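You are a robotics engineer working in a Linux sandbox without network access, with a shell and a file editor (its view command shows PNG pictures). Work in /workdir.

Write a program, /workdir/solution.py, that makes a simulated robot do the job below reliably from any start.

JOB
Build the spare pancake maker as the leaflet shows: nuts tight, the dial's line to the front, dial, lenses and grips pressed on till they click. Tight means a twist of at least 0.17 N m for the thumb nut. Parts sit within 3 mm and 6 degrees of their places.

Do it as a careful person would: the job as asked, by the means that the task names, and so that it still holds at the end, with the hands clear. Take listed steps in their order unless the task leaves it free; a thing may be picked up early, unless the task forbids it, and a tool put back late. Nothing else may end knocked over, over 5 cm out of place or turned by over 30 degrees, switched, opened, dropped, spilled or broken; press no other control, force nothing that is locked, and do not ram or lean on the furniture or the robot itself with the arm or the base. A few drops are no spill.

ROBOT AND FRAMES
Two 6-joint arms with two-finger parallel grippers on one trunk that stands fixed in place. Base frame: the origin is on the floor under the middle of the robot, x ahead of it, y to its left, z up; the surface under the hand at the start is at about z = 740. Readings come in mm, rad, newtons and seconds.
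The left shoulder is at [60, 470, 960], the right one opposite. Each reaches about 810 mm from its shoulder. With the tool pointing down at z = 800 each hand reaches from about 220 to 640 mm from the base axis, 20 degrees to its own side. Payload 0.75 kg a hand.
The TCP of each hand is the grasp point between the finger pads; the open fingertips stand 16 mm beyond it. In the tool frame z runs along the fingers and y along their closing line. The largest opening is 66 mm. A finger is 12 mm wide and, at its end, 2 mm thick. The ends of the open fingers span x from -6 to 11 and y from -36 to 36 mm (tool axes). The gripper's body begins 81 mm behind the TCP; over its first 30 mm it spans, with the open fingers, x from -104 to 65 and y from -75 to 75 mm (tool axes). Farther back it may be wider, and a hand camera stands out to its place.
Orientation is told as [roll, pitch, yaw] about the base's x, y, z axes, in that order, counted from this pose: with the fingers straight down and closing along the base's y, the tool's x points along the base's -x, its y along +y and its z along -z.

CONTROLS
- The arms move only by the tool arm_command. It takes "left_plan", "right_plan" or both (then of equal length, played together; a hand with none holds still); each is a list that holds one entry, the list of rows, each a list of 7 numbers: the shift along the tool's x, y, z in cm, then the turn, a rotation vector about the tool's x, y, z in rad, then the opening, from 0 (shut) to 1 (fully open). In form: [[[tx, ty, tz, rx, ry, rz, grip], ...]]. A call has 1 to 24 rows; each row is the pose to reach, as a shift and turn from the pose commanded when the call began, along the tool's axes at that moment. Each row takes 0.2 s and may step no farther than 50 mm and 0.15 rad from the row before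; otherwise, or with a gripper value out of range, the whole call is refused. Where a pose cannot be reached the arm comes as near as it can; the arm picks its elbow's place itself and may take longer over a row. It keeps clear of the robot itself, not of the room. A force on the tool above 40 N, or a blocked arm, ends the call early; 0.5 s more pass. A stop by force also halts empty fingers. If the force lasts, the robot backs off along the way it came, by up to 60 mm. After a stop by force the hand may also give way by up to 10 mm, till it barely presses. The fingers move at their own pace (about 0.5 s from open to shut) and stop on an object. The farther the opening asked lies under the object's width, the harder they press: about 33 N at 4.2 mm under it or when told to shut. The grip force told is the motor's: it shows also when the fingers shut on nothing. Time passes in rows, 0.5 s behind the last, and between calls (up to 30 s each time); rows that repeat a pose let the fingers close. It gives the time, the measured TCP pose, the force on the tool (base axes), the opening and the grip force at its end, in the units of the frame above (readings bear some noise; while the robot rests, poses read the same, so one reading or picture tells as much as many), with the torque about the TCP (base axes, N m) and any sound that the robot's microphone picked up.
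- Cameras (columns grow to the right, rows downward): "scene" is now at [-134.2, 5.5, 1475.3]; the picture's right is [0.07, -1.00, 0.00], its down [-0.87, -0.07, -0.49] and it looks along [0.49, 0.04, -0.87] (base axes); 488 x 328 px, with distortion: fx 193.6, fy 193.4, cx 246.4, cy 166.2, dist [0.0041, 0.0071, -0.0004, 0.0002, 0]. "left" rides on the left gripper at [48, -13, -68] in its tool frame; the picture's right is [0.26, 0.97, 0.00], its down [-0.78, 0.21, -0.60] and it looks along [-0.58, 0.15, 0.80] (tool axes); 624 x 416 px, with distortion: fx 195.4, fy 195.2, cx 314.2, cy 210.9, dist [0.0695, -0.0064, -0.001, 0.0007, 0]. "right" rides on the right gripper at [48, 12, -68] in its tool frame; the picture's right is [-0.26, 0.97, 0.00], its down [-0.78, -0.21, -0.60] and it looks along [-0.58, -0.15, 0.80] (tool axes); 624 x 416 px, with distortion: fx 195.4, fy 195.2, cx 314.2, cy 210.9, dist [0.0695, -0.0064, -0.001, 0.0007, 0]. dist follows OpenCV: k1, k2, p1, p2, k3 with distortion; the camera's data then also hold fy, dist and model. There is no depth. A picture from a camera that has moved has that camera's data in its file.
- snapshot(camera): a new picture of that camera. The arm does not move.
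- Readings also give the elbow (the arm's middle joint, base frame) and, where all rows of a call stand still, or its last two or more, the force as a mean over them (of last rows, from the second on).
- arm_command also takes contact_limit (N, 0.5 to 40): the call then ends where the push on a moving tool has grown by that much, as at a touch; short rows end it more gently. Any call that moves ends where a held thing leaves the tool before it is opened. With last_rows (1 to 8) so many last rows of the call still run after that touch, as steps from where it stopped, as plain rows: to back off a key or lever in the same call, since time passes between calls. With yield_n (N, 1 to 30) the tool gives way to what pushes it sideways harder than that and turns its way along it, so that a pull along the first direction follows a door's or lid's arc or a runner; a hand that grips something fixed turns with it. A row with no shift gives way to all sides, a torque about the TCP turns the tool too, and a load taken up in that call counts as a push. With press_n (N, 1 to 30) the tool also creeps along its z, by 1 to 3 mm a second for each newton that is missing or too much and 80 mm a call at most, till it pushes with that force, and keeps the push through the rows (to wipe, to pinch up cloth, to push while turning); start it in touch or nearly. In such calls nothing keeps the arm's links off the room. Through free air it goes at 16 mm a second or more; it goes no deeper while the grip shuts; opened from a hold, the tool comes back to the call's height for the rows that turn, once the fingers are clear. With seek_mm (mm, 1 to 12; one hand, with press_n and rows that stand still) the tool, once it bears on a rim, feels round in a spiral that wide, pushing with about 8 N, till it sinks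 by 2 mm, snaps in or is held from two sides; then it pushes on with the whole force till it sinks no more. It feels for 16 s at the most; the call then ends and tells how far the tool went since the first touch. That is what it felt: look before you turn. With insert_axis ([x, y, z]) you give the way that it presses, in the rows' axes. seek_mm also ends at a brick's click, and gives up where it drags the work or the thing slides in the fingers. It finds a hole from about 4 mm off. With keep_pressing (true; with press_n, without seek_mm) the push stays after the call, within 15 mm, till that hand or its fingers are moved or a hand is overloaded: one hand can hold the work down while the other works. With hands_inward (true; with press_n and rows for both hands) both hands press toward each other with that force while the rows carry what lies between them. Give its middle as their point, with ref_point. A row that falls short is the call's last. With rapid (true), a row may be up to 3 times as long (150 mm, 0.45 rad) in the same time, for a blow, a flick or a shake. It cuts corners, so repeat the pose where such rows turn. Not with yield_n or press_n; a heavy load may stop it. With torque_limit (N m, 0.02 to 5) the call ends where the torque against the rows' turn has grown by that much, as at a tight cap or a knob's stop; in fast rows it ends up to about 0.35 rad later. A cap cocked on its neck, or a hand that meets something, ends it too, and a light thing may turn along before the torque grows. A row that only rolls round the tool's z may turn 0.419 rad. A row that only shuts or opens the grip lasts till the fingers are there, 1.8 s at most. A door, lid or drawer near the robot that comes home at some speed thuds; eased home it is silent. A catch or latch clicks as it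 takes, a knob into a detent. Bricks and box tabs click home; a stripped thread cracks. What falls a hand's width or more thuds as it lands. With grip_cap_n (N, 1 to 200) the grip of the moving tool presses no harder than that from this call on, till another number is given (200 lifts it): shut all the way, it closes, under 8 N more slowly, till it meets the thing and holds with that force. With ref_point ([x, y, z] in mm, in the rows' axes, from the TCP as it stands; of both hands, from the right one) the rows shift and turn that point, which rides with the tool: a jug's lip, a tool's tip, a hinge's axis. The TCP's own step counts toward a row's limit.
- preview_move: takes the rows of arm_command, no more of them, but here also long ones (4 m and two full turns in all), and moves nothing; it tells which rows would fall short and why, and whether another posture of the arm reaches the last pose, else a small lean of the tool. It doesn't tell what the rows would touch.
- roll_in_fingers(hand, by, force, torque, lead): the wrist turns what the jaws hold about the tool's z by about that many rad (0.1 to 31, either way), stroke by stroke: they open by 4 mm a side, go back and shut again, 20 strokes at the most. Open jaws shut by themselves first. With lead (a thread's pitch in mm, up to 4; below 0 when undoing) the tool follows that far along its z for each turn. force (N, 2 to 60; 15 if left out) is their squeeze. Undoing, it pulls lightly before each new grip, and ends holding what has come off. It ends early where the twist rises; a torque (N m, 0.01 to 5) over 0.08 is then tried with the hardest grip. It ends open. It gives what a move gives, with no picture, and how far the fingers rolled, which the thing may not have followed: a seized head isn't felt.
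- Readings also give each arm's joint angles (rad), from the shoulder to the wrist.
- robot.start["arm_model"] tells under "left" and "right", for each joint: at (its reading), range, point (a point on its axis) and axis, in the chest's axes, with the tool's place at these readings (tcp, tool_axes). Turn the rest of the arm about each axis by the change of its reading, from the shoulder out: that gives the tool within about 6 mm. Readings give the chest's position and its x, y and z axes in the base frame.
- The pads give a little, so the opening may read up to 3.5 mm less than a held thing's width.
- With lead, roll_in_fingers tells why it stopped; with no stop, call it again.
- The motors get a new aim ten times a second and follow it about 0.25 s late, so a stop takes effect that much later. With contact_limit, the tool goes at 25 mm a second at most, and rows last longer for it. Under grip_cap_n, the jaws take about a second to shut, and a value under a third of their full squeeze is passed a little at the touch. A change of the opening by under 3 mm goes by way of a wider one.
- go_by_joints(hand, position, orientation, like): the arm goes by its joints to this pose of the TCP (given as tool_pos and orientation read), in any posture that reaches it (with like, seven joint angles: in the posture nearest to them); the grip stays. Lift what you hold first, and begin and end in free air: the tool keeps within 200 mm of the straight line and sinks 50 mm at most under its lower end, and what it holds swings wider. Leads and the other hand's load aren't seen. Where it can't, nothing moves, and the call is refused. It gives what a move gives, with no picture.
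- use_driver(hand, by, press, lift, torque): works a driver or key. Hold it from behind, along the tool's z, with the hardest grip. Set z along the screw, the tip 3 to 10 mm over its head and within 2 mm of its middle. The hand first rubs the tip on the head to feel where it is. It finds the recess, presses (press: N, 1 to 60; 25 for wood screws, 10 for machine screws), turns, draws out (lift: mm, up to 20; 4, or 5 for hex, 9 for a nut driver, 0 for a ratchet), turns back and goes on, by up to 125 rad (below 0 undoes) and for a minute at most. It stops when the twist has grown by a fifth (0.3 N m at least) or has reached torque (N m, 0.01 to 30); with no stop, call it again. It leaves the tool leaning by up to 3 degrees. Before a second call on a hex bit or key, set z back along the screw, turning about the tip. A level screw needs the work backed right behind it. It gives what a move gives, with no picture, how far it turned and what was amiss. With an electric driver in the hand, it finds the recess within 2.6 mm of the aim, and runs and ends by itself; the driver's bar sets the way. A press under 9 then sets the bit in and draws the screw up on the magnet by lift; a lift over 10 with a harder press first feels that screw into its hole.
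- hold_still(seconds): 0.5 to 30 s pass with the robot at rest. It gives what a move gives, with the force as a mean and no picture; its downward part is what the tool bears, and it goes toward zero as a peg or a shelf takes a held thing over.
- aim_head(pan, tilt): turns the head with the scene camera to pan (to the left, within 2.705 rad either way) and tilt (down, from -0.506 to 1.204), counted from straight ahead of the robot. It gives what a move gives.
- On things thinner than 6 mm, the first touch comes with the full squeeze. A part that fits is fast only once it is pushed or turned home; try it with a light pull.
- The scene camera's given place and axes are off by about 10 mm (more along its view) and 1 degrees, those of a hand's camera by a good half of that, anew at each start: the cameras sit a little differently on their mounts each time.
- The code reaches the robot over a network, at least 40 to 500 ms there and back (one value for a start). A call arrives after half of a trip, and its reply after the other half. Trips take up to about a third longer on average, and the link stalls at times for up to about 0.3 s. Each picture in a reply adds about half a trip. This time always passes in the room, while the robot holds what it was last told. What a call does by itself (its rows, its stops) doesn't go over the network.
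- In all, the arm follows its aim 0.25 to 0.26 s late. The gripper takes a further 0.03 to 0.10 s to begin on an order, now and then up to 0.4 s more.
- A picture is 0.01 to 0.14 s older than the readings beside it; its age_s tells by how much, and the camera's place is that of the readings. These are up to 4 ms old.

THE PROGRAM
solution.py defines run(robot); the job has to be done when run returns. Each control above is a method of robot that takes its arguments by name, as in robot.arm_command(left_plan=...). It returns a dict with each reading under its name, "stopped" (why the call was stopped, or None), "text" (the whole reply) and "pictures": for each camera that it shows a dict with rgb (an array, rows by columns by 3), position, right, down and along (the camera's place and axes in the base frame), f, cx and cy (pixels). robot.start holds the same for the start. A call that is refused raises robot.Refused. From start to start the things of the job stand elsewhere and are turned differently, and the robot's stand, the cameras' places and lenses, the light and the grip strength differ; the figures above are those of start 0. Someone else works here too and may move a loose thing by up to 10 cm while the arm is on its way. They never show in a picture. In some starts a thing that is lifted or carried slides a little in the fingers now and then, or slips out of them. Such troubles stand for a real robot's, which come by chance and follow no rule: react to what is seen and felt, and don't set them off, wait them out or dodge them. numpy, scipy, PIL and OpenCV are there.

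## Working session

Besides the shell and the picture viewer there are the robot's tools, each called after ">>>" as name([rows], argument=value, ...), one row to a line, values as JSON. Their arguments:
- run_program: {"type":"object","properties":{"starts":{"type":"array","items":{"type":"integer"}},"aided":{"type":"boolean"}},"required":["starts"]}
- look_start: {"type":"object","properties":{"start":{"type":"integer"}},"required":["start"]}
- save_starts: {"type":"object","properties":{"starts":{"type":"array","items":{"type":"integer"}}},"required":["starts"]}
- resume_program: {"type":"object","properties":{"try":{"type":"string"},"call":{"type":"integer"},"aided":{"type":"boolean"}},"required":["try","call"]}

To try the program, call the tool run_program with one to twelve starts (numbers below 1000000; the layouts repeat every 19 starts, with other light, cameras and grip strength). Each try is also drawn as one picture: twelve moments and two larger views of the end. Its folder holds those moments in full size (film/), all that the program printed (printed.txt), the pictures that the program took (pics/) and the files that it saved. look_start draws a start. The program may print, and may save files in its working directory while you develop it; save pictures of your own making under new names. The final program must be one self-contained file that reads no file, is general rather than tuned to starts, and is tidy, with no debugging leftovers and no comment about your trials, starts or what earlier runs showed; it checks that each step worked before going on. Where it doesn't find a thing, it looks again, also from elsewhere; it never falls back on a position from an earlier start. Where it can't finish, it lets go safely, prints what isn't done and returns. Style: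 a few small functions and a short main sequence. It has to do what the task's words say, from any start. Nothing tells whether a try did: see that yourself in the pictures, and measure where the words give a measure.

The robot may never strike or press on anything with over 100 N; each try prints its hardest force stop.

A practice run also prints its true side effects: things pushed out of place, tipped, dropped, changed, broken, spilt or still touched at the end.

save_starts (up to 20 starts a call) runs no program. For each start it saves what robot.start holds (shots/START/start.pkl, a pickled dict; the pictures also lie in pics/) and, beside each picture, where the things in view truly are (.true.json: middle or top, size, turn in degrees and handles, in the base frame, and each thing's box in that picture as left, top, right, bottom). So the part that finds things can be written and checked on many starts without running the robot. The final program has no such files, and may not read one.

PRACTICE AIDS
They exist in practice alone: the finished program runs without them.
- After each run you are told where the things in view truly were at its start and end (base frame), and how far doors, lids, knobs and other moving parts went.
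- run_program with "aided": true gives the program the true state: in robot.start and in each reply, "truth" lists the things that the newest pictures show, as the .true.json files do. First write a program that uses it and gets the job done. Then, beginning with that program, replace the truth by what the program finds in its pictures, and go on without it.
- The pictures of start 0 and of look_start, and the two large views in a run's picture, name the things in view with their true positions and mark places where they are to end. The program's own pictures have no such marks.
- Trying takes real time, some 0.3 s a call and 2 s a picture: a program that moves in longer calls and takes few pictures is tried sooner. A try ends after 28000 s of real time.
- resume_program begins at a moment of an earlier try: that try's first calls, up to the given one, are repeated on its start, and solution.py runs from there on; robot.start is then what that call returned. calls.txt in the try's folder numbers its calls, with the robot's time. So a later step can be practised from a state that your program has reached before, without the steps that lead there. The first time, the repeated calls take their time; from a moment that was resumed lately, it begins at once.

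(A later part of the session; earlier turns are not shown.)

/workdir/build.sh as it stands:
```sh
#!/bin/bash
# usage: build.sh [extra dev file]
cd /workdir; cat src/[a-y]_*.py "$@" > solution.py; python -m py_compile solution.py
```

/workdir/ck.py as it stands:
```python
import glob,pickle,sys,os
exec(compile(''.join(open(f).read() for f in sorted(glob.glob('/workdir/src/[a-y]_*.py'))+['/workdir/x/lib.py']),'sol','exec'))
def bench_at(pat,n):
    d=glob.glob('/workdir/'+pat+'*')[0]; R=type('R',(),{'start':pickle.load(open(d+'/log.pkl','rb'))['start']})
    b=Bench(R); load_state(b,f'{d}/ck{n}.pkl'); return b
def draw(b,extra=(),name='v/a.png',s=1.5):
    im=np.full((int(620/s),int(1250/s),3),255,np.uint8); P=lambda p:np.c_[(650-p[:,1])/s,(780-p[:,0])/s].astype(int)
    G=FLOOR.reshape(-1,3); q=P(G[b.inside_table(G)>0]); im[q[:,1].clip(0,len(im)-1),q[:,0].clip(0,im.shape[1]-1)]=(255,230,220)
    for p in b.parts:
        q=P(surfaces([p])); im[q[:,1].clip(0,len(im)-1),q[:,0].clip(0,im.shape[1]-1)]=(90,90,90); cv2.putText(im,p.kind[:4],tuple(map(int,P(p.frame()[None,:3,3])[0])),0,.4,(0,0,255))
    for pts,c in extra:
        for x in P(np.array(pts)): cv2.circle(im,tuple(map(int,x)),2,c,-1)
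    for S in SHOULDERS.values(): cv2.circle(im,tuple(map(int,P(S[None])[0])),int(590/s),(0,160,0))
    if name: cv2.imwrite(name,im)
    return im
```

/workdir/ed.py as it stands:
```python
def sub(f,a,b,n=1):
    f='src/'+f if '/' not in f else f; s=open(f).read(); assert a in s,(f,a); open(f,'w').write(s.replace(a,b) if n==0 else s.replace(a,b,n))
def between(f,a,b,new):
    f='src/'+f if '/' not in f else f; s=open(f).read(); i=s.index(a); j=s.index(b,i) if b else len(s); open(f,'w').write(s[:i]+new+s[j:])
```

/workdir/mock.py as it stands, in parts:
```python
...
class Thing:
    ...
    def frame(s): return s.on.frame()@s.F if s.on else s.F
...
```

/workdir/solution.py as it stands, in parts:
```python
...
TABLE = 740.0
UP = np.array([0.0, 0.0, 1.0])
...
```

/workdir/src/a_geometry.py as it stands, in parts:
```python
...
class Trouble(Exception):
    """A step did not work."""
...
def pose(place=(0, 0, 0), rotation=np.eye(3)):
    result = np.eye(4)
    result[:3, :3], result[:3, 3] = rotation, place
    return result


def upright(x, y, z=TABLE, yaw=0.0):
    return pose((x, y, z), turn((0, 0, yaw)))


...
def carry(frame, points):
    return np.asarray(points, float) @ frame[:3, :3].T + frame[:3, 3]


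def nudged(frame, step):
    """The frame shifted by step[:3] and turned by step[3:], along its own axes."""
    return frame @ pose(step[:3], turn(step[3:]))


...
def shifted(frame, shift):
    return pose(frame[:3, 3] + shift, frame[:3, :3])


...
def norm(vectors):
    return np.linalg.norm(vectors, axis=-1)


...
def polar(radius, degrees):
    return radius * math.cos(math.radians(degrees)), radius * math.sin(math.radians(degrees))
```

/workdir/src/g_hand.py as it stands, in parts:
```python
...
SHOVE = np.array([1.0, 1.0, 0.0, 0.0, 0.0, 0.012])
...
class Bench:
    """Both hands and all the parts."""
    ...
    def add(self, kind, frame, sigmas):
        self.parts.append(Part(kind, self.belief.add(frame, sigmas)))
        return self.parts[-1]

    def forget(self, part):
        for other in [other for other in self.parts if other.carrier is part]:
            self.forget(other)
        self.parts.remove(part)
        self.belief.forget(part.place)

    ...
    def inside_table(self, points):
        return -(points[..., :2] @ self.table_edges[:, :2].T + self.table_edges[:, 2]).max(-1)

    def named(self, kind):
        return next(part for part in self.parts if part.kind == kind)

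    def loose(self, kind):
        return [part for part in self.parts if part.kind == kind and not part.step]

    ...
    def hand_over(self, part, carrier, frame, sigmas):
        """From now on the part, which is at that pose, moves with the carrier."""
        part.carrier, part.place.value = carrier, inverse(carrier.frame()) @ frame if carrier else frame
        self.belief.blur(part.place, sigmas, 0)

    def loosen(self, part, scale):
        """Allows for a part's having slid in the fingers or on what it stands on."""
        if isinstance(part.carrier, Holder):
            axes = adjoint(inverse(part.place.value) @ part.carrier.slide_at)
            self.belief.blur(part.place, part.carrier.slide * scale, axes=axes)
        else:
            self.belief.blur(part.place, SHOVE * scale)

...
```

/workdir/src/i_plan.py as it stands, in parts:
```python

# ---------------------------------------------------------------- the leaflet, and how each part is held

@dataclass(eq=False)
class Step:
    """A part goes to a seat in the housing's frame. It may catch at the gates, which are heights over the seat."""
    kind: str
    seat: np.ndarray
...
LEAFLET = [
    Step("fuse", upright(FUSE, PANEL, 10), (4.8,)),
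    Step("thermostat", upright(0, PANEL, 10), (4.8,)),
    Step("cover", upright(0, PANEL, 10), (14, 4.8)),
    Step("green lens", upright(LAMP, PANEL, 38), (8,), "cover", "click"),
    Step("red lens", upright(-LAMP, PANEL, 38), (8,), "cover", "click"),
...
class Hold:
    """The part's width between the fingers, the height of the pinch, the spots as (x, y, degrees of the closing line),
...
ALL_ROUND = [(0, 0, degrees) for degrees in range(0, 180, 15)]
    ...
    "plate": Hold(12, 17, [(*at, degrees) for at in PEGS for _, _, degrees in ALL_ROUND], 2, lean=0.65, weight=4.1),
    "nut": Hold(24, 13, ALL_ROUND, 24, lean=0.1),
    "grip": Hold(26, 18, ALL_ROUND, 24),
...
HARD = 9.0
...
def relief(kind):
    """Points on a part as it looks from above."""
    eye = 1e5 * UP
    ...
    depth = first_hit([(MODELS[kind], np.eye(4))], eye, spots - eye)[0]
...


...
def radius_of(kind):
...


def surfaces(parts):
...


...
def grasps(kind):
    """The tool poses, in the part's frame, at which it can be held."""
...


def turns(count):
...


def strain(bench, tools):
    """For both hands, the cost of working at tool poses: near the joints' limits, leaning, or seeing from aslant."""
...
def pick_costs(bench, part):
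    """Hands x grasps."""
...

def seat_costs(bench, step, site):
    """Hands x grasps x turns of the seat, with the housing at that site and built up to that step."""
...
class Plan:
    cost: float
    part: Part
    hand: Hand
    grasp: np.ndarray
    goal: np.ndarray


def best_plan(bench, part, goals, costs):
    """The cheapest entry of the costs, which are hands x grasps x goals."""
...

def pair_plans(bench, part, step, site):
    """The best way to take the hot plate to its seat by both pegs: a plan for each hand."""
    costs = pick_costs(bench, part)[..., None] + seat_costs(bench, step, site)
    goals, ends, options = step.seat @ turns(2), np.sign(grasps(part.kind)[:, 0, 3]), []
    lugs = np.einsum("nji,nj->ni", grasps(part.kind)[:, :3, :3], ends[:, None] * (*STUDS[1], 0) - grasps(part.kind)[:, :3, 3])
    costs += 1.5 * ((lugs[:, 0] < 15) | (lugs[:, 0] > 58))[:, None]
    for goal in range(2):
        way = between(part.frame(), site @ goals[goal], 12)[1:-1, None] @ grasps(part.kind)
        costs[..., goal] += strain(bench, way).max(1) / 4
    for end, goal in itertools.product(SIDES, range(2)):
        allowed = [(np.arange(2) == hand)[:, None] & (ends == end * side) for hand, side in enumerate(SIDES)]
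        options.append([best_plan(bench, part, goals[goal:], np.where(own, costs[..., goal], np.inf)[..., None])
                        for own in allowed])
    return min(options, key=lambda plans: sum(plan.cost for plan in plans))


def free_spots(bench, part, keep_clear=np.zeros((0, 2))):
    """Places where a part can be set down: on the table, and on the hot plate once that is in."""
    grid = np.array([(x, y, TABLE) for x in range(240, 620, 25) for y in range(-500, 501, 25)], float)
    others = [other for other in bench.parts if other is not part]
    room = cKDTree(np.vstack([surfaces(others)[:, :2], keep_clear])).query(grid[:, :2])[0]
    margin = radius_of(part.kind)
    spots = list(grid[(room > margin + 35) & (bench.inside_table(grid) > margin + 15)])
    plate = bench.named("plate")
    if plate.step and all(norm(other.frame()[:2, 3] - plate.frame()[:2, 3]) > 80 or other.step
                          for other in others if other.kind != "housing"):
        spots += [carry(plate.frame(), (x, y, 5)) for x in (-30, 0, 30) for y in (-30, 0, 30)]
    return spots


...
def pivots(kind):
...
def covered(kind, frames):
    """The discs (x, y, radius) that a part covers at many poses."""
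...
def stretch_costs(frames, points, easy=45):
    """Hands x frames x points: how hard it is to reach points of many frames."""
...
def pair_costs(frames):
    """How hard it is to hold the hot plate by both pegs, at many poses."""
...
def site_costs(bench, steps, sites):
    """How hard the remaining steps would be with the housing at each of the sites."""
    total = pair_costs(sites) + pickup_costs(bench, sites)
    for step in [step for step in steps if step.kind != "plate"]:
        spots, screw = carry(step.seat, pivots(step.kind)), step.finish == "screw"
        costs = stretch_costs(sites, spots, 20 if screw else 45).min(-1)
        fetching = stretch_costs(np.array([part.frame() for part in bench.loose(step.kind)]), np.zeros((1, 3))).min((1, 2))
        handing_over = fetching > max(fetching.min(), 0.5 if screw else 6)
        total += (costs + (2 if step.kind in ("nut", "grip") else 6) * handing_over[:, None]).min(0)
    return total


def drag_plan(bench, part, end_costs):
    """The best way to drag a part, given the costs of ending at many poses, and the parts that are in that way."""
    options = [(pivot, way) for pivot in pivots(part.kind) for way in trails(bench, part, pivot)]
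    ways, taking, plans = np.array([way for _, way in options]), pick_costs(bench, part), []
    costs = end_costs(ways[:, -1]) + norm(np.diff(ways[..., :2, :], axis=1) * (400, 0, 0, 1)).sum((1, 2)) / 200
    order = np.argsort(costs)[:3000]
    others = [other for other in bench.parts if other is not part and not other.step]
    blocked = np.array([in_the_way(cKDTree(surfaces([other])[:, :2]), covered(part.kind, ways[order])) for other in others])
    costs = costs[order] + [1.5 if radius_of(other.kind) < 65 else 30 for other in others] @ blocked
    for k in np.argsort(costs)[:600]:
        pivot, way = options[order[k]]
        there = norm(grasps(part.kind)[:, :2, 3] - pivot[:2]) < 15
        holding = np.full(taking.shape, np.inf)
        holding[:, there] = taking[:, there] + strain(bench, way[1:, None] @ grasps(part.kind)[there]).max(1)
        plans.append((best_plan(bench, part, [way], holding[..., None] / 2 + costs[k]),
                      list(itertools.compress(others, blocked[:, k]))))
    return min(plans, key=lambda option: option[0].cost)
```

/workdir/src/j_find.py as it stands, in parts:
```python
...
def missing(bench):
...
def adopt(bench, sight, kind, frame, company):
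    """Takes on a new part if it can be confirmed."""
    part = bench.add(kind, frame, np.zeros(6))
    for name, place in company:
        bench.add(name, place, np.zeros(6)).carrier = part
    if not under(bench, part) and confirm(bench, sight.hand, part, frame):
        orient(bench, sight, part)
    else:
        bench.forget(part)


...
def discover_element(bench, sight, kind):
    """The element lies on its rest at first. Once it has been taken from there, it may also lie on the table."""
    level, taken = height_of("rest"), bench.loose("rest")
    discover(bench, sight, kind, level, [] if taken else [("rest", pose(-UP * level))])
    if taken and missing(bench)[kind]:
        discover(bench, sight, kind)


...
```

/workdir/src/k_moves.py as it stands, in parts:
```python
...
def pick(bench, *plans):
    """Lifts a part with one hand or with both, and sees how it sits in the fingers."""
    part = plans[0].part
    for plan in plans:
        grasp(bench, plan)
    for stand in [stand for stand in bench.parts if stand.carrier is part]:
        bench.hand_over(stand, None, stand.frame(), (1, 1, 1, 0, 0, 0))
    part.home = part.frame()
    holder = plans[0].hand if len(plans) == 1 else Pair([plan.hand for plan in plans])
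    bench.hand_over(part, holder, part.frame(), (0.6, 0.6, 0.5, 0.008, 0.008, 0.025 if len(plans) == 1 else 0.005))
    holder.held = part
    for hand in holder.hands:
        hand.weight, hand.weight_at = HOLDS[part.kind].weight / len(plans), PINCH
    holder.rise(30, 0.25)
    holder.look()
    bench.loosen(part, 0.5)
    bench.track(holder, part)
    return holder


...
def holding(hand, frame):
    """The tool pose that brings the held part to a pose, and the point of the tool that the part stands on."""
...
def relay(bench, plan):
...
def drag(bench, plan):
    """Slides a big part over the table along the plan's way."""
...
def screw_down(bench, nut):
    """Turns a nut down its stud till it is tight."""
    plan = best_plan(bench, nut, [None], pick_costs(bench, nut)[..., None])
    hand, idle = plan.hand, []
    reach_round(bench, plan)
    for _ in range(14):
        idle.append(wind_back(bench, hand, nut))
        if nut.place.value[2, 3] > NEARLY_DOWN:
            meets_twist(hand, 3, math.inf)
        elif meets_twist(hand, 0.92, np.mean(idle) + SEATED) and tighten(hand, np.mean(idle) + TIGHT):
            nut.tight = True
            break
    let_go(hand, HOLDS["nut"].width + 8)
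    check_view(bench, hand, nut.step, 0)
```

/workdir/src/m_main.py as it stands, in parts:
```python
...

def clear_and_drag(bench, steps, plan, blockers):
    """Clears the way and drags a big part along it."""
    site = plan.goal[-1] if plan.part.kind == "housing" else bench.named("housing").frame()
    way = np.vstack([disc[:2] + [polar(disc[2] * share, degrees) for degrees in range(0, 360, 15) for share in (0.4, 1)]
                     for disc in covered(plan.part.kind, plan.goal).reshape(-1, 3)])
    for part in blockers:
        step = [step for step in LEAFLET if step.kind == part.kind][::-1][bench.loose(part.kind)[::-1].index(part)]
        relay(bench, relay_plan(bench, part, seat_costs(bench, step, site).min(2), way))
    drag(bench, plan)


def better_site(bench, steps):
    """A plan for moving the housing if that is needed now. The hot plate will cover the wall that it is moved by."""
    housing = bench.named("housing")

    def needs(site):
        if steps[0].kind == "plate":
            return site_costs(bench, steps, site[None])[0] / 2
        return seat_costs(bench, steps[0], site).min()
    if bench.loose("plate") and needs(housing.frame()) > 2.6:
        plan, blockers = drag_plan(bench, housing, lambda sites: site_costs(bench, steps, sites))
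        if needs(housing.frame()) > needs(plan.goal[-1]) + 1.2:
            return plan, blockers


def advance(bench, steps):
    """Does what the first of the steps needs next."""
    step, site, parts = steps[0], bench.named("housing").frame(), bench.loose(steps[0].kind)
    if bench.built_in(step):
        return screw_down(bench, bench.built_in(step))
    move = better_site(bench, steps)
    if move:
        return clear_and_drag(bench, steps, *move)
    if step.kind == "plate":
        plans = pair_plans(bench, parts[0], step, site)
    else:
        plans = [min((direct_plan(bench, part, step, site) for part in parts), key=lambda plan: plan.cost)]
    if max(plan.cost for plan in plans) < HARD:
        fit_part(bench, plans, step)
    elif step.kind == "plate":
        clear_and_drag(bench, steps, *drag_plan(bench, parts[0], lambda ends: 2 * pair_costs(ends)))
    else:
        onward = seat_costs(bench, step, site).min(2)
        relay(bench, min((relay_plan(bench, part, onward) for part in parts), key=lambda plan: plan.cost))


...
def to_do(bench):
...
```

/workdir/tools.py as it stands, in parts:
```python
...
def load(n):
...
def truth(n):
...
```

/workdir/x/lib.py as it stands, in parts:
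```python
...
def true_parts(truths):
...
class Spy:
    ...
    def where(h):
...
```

View /workdir/v/a.png

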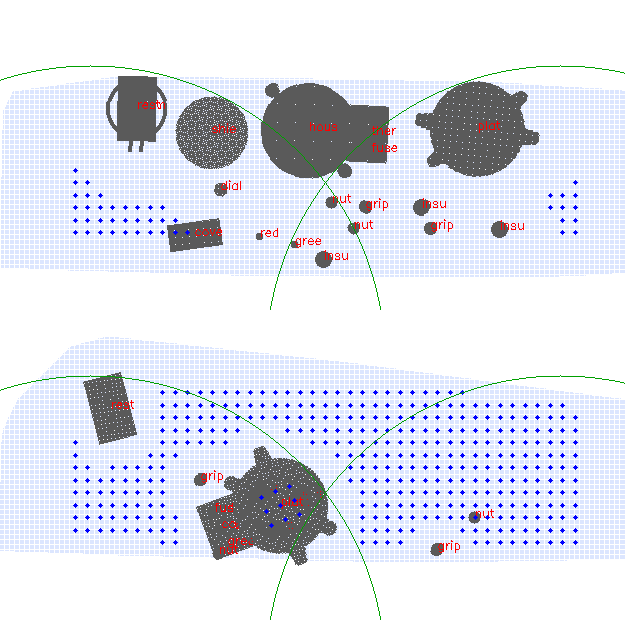

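```bash
cd /workdir && cat > p1.py <<'EOF'
from ed import *
sub('i_plan.py','Hold(24, 13, ALL_ROUND, 24, lean=0.1)','Hold(24, 13, ALL_ROUND, 24)')
sub('i_plan.py','''@dataclass
class Plan:
''','''@dataclass
class Plan:
    """A hand takes a part to a goal. First the blockers must leave the area, which is given as discs (x, y, radius)."""
''')
sub('i_plan.py','''    goal: np.ndarray
''','''    goal: np.ndarray
    blockers: tuple = ()
    area: np.ndarray = None
''')
between('i_plan.py','def free_spots(','# -------','''def movable(part):
    return radius_of(part.kind) < 65 and not part.step


def set_down_spots(bench, part, keep_clear):
    """Places where a part could stand: on the table, and on the hot plate once that is in."""
    grid = np.array([(x, y, TABLE) for x in range(240, 620, 25) for y in range(-500, 501, 25)], float)
    margin, plate = radius_of(part.kind), bench.named("plate")
    room = cKDTree(surfaces([other for other in bench.parts if not movable(other) and other is not part])[:, :2]).query(grid[:, :2])[0]
    for disc in keep_clear:
        room = np.minimum(room, norm(grid[:, :2] - disc[:2]) - disc[2])
    spots = grid[(room > margin + 35) & (bench.inside_table(grid) > margin + 15)]
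    on_plate = carry(plate.frame(), [(x, y, 5) for x in range(-50, 51, 25) for y in range(-50, 51, 25) if abs(x * y) < 2000])
    return np.vstack([spots, on_plate]) if plate.step else spots


def relay_plan(bench, part, onward, keep_clear=()):
    """The best way to set a part down somewhere else, given the costs (hands x grasps) of going on from there.
    Small parts may have to make room for it, unless it is itself making room."""
    spots, reach = set_down_spots(bench, part, keep_clear), radius_of(part.kind)
    if not len(spots):
        raise Trouble(f"there is no room to set the {part.kind} down")
    others = [other for other in bench.parts if movable(other) and other is not part]
    blocked = np.array([[norm(other.frame()[:2, 3] - spot[:2]) < reach + radius_of(other.kind) + 35 for other in others]
                        for spot in spots], bool)
    taking, plans = pick_costs(bench, part)[..., None], []
    for spot, blockers in zip(spots, blocked):
        goals = pose(spot) @ turns(8)
        there = strain(bench, goals @ grasps(part.kind)[:, None])
        later = np.minimum((there + onward[..., None]).min((0, 1)), (1 if len(keep_clear) else 4) * HARD)
        trouble = norm(spot - part.frame()[:3, 3]) / 300 + blockers.sum() * (1e3 if len(keep_clear) else 3)
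        plans.append(best_plan(bench, part, goals, taking + there + later + trouble))
        plans[-1].blockers, plans[-1].area = list(itertools.compress(others, blockers)), [(*spot[:2], reach)]
    return min(plans, key=lambda plan: plan.cost)


''')
between('i_plan.py','''        spots, screw = carry''','    return total','''        spots = carry(step.seat, pivots(step.kind))
        fetching = stretch_costs(np.array([part.frame() for part in bench.loose(step.kind)]), np.zeros((1, 3))).min((1, 2))
        handing_over = (fetching > max(fetching.min(), 6)) * (2 if step.kind in ("nut", "grip") else 6)
        total += (stretch_costs(sites, spots).min(-1) + handing_over[:, None]).min(0)
        if step.finish == "screw":
            total += stretch_costs(sites, spots, 20).min((0, 2))
''')
sub('i_plan.py','''given the costs of ending at many poses, and the parts that are in that way."""''','''given the costs of ending at many poses. Its goal is the whole way."""''')
sub('i_plan.py','[1.5 if radius_of(other.kind) < 65 else 30 for other in others]','[1.5 if movable(other) else 30 for other in others]')
between('i_plan.py','        plans.append((best_plan(bench, part, [way]',None,'''        plans.append(best_plan(bench, part, [way], holding[..., None] / 2 + costs[k]))
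        plans[-1].blockers = list(itertools.compress(others, blocked[:, k]))
        plans[-1].area = covered(part.kind, way).reshape(-1, 3)
    return min(plans, key=lambda plan: plan.cost)
''')
sub('k_moves.py','''    plan = best_plan(bench, nut, [None], pick_costs(bench, nut)[..., None])
''','''    leaning = 1e3 * (1 + grasps("nut")[:, 2, 2])
    plan = best_plan(bench, nut, [None], (pick_costs(bench, nut) + 1e3 * leaning)[..., None])
''')
sub('k_moves.py','''    leaning = 1e3 * (1 + grasps("nut")[:, 2, 2])
    plan = best_plan(bench, nut, [None], (pick_costs(bench, nut) + 1e3 * leaning)[..., None])
''','''    plan = screw_plan(bench, nut)
''')
sub('i_plan.py','def pair_plans(','''def screw_plan(bench, nut):
    """The best way to hold a nut for turning it, which is from straight above."""
    costs = np.where(grasps("nut")[:, 2, 2] < -0.999, pick_costs(bench, nut), np.inf)
    return best_plan(bench, nut, [None], costs[..., None])


def pair_plans(''')
between('m_main.py','def clear_and_drag(','def better_site','''def clear_for(bench, plan):
    """Moves the parts that are in a plan's way, each to where it can be taken from later."""
    site = plan.goal[-1] if plan.part.kind == "housing" else bench.named("housing").frame()
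    for part in plan.blockers:
        step = [step for step in LEAFLET if step.kind == part.kind][::-1][bench.loose(part.kind)[::-1].index(part)]
        relay(bench, relay_plan(bench, part, seat_costs(bench, step, site).min(2), plan.area))
    return plan


''')
sub('m_main.py','plan, blockers = drag_plan','plan = drag_plan')
sub('m_main.py','return plan, blockers','return plan')
sub('m_main.py','return clear_and_drag(bench, steps, *move)','return drag(bench, clear_for(bench, move))')
sub('m_main.py','clear_and_drag(bench, steps, *drag_plan(bench, parts[0], lambda ends: 2 * pair_costs(ends)))','drag(bench, clear_for(bench, drag_plan(bench, parts[0], lambda ends: 2 * pair_costs(ends))))')
sub('m_main.py','''        relay(bench, min((relay_plan(bench, part, onward) for part in parts), key=lambda plan: plan.cost))''','''        plans = [relay_plan(bench, part, onward) for part in parts]
        relay(bench, clear_for(bench, min(plans, key=lambda plan: plan.cost)))''')
EOF
python p1.py; cat > t20.py <<'EOF'
"""planner only. args: starts (n>=19 -> layout n%19 with random disturbances)"""
from ck import *
import time
from tools import load,truth
EDGE=[235,205,240,238,245,255,258,250,235,278,205,275,245,243,250,280,295,298,205]
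def sim(n):
    L=n%19; rng=np.random.default_rng(n); b=Bench(type('R',(),{'start':load(L)})); out=[]; G=globals(); t=time.time()
    for k,F in true_parts(truth(L)):
        b.add(k,F,[1]*6)
        if k=='element': b.add('rest',shifted(F,-20*UP),[1]*6)
    b.table_edges=ConvexHull(np.vstack([[(x,y) for x in (EDGE[L],600) for y in (-520,560)],surfaces(b.parts)[:,:2]])).equations
    def free(F,r,me):
        P=cKDTree(surfaces([p for p in b.parts if p is not me])[:,:2])
        for k in range(500):
            A=shifted(F,(*polar(rng.uniform(.3,1)*r,rng.uniform(0,360)),0))@upright(0,0,0,rng.uniform(-.4,.4)); pts=carry(A,relief(me.kind)[::3])
            if P.query(pts[:,:2])[0].min()>25 and b.inside_table(pts).min()>0: return A
        return F
    for k in missing(b).elements(): p=b.add(k,upright(380,-250),[1]*6); p.place.value=free(p.frame(),130,p)
    if n>=19:
        for h in b.hands: h.offsets.value=rng.normal(0,0.025,6)
        for p in rng.choice([p for p in b.parts if p.kind not in('rest','element')],3,replace=False): p.place.value=free(p.frame(),100,p)
    def rel(b,r):
        if r.cost>4*HARD: raise Trouble('reach')
        r.part.carrier=None; r.part.place.value=r.goal; out.append(f'R{r.part.kind[:2]}{min(r.cost,99):.0f}'+'^'*int(r.goal[2,3]>750))
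    def dr(b,p): p.part.place.value=nudged(p.goal[-1],rng.normal(0,1,6)*(4,4,0,0,0,.06)); out.append(f'D{p.part.kind[:2].upper()}{min(p.cost,99):.0f}')
    def fp(b,P,st): p=P[0].part; p.carrier=b.named('housing'); p.place.value=st.seat; p.step=st; out.append(f'{st.kind[:2]}{max(x.cost for x in P):.0f}')
    def sd(b,nut): c=screw_plan(b,nut).cost; nut.tight=c<HARD; out.append(f'S{min(c,99):.0f}')
    G.update(relay=rel,drag=dr,fit_part=fp,screw_down=sd); A=Counter()
    while to_do(b) and A[to_do(b)[0]]<5:
        A[to_do(b)[0]]+=1
        try: advance(b,to_do(b))
        except Trouble as e: out.append('!'+str(e)[:12])
    print(n,'FAIL' if to_do(b) else 'ok',' '.join(out),f'{time.time()-t:.0f}s',flush=True)
    if to_do(b): draw(b,name=f'v/fail{n}.png',s=2)
for n in map(int,sys.argv[1:]): sim(n)
EOF
export OMP_NUM_THREADS=1; seq 0 18 | timeout 570 xargs -P2 -n2 python t20.py 2>&1 | tail -n 40
```

```text
  File "sol", line 662, in play
AttributeError: type object 'R' has no attribute 'arm_command'
Traceback (most recent call last):
  File "/workdir/t20.py", line 35, in <module>
    for n in map(int,sys.argv[1:]): sim(n)
                                    ~~~^^^
  File "/workdir/t20.py", line 31, in sim
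    try: advance(b,to_do(b))
         ~~~~~~~^^^^^^^^^^^^
  File "sol", line 1914, in advance
  File "sol", line 1755, in fit_part
  File "sol", line 1600, in pick
  File "sol", line 1586, in grasp
  File "sol", line 1566, in reach_round
  File "sol", line 1538, in travel
  File "sol", line 1533, in make_room
  File "sol", line 1554, in park
  File "sol", line 789, in rise
  File "sol", line 778, in move
  File "sol", line 662, in play
AttributeError: type object 'R' has no attribute 'arm_command'
Traceback (most recent call last):
  File "/workdir/t20.py", line 35, in <module>
    for n in map(int,sys.argv[1:]): sim(n)
                                    ~~~^^^
  File "/workdir/t20.py", line 31, in sim
    try: advance(b,to_do(b))
         ~~~~~~~^^^^^^^^^^^^
  File "sol", line 1914, in advance
  File "sol", line 1755, in fit_part
  File "sol", line 1600, in pick
  File "sol", line 1586, in grasp
  File "sol", line 1566, in reach_round
  File "sol", line 1538, in travel
  File "sol", line 1533, in make_room
  File "sol", line 1554, in park
  File "sol", line 789, in rise
  File "sol", line 778, in move
  File "sol", line 662, in play
AttributeError: type object 'R' has no attribute 'arm_command'
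```

```bash
cd /workdir && sed -i 's/G=globals(); t=time.time()/G=advance.__globals__; t=time.time()/' t20.py; export OMP_NUM_THREADS=1; seq 0 18 | timeout 570 xargs -P2 -n2 python t20.py 2>&1 | tail -n 24
```

```text
0 ok Rth5 Rgr4 Rnu3 DHO16 fu4 th3 co3 gr2 re2 di2 sh2 in4 Rin5 in3 in4 el3 Rgr4 Rnu3 Rgr4 DPL14 pl7 nu2 S1 nu1 S1 gr2 gr2 11s
2 ok fu4 th3 co3 gr4 re3 di2 Rnu4 Rnu3 DHO20 sh3 in2 in3 in2 el3 DHO5 Rgr9 DPL9 pl6 nu1 S1 nu1 S1 gr4 gr2 12s
3 ok fu4 th4 co3 gr3 re3 di2 sh3 Rnu3 Rgr5 Rnu3 DHO14 in2 in4 in3 el3 Rnu4 Rgr3 DPL11 pl8 nu1 S1 nu1 S1 gr2 gr1 10s
1 ok fu4 th6 co2 gr5 re3 di3 Rnu4 Rgr3 Rnu3 DHO16 sh2 in2 in2 in5 el3 Rgr3 DPL17 pl6 nu1 S1 nu1 S1 gr2 gr1 12s
6 ok fu5 th5 co3 gr6 re3 di3 Rnu3 Rnu3 DHO13 sh6 in4 in5 in4 el3 Rgr9 Rnu3 Rgr4 DPL10 pl5 nu1 S1 nu1 S1 gr7 gr1 14s
4 ok fu4 th5 co3 gr3 re3 di3 Rnu4 DHO21 sh2 in2 in5 in2 el3 Rnu3 DHO6 DPL6 pl4 nu1 S1 nu1 S1 Rgr3^ gr1 gr1 15s
7 ok fu4 th5 co3 gr5 re3 di3 Rnu3 Rgr6 Rnu3 DHO18 sh3 in2 in4 in6 el3 Rnu4 Rgr4 DPL14 pl6 nu1 S1 nu1 S1 gr2 gr1 12s
5 ok fu4 th4 co3 Rre4 Rgr4 Rnu3 Rnu3 DHO28 gr2 re3 di2 sh2 in3 in6 in3 el5 DPL13 pl7 nu1 S1 nu1 S1 gr7 gr1 15s
10 ok fu4 th3 co3 gr3 re3 di2 sh4 Rnu3 Rnu3 DHO14 in2 in2 in6 el3 DPL6 pl4 nu1 S1 nu1 S1 gr2 gr1 10s
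8 ok Rfu10 fu5 Rth9 th6 Rre5 Rgr9 Rco12 co4 Rin4 Rdi4 Rnu4 Rgr3 DHO14 gr5 re3 di2 sh2 in2 in4 Rnu4 Rin8 in2 el3 Rnu3 Rnu5 DPL9 pl5 nu2 S1 nu3 S1 gr1 Rgr3 gr2 21s
11 ok Rth5 Rfu6 Rre5 Rgr6 Rnu5 DHO21 fu5 th3 co3 gr3 re3 di2 sh4 in2 in7 Rin4 in2 el5 Rnu3 DPL9 pl3 nu1 S1 nu2 S1 gr2 Rgr4 gr1 13s
12 ok fu4 th4 co3 gr3 re3 di2 sh3 Rin4 Rnu3 DHO12 in2 in5 in6 el3 Rgr9 DPL6 pl2 nu1 S1 nu2 S1 gr4 gr2 10s
9 ok fu4 th4 co2 gr4 re3 di2 Rnu3 Rnu4 DHO15 sh2 in5 Rin7 in5 in6 el4 Rnu3 DPL10 pl5 nu1 S1 nu1 S1 gr5 gr2 17s
14 ok Rth5 Rin4 Rgr4 Rnu4 Rgr4 Rnu4 DHO28 fu4 th3 co2 gr3 re2 di2 sh4 in2 in3 in2 el5 DHO6 DPL7 pl5 nu1 S1 nu1 S1 Rgr4^ gr1 gr2 14s
13 ok fu4 th4 co3 gr4 re3 di3 Rnu4 DHO20 sh2 in3 in5 in3 el3 DPL9 pl7 nu1 S1 nu1 S1 gr6 gr1 15s
16 ok fu4 th4 co3 Rin5 Rre4 Rgr5 DHO15 gr3 re3 di2 sh3 in2 in8 Rnu5 Rin8 in2 el4 Rnu12 Rgr6 Rgr5 DPL9 pl4 nu1 S1 nu3 S1 gr1 gr3 13s
15 ok fu6 th4 co3 gr4 re3 di2 Rnu3 DHO15 sh2 in5 Rin6 in4 Rin6 in4 el3 Rgr7 Rnu4 DPL10 pl4 nu1 S1 nu1 S1 gr1 gr3 16s
17 ok fu4 th4 co3 gr3 re3 di2 Rnu4 DHO14 sh2 in3 Rin6 in4 Rin6 in4 el3 Rgr8 Rnu4 DPL9 pl4 nu1 S1 nu2 S1 gr1 gr3 16s
18 ok fu4 th4 co3 gr5 re3 di3 Rnu3 Rnu3 DHO13 sh3 in3 Rin5 in3 in4 el3 Rgr4 Rnu3 DPL10 pl6 nu1 S1 nu2 S1 gr2 gr1 15s
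```

```bash
cd /workdir && export OMP_NUM_THREADS=1; printf '%s\n' "8 slip:plate slip:element" "16 move:element slip:nut" | timeout 570 xargs -P2 -L1 python mock.py 2>&1 | tail -n 20; ./build.sh x/lib.py x/e6.py; (seq 19 94 | nice xargs -P1 -n4 python t20.py > v/plan.txt 2>&1 &)
```

```text
moved element [579.6 505.8 760. ]
Setback: the element is not where it was
CRASH SystemError('too many troubles')
16 ['move:element', 'slip:nut'] t 689 unused [['slip', 'nut']] not in: ['element', 'plate', 'nut', 'grip', 'nut', 'grip'] nuts [0, 0] cpu 82 MB 286
Setback: an arm halted: the held thing left the tool
Setback: an arm halted: the held thing left the tool
The pancake maker is built.
8 ['slip:plate', 'slip:element'] t 1483 unused [] not in: [] nuts [np.float64(0.24), np.float64(0.24)] cpu 144 MB 352
```

```bash
cd /workdir && cat > p1.py <<'EOF'
from ed import *
sub('k_moves.py','''    for stand in [stand for stand in bench.parts if stand.carrier is part]:
        bench.hand_over(stand, None, stand.frame(), (1, 1, 1, 0, 0, 0))
''','''    bench.leave_rest(part)
''')
sub('g_hand.py','    def loosen(self','''    def leave_rest(self, part):
        """The rest that a part has lain on stays where it is."""
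        for rest in [rest for rest in self.parts if rest.carrier is part]:
            self.hand_over(rest, None, rest.frame(), SHOVE)

    def loosen(self''')
sub('m_main.py','''            bench.forget(part)
''','''            bench.leave_rest(part)
            bench.forget(part)
''')
sub('j_find.py','Once it has been taken from there, it may','Once it has left that, it may')
EOF
python p1.py; export OMP_NUM_THREADS=1; timeout 570 python mock.py 16 move:element slip:nut FIRST=6 2>&1 | tail; ./build.sh x/lib.py x/e6.py; cat v/plan.txt | cut -c1-30
```

```text
moved element [608.3 454.8 760. ]
Setback: the element is not where it was
Setback: an arm halted: the held thing left the tool
The pancake maker is built.
16 ['move:element', 'slip:nut', 'FIRST=6'] t 1062 unused [] not in: ['thermostat', 'fuse', 'cover', 'dial', 'red lens', 'green lens'] nuts [np.float64(0.25), np.float64(0.24)] cpu 89 MB 351
19 ok Rth5 Rgr4 Rnu4 DHO15 fu4
20 ok fu4 th6 co2 gr5 re3 di3 
21 ok fu4 th3 co3 gr4 re3 di2 
22 ok fu4 th5 co3 gr3 re3 di2 
23 ok fu4 th4 co2 gr3 re3 di2 
24 ok fu4 th4 co3 gr5 re3 di3 
25 ok fu5 th5 co3 gr6 re3 di4 
26 ok fu4 th5 co3 gr5 re3 di3 
```

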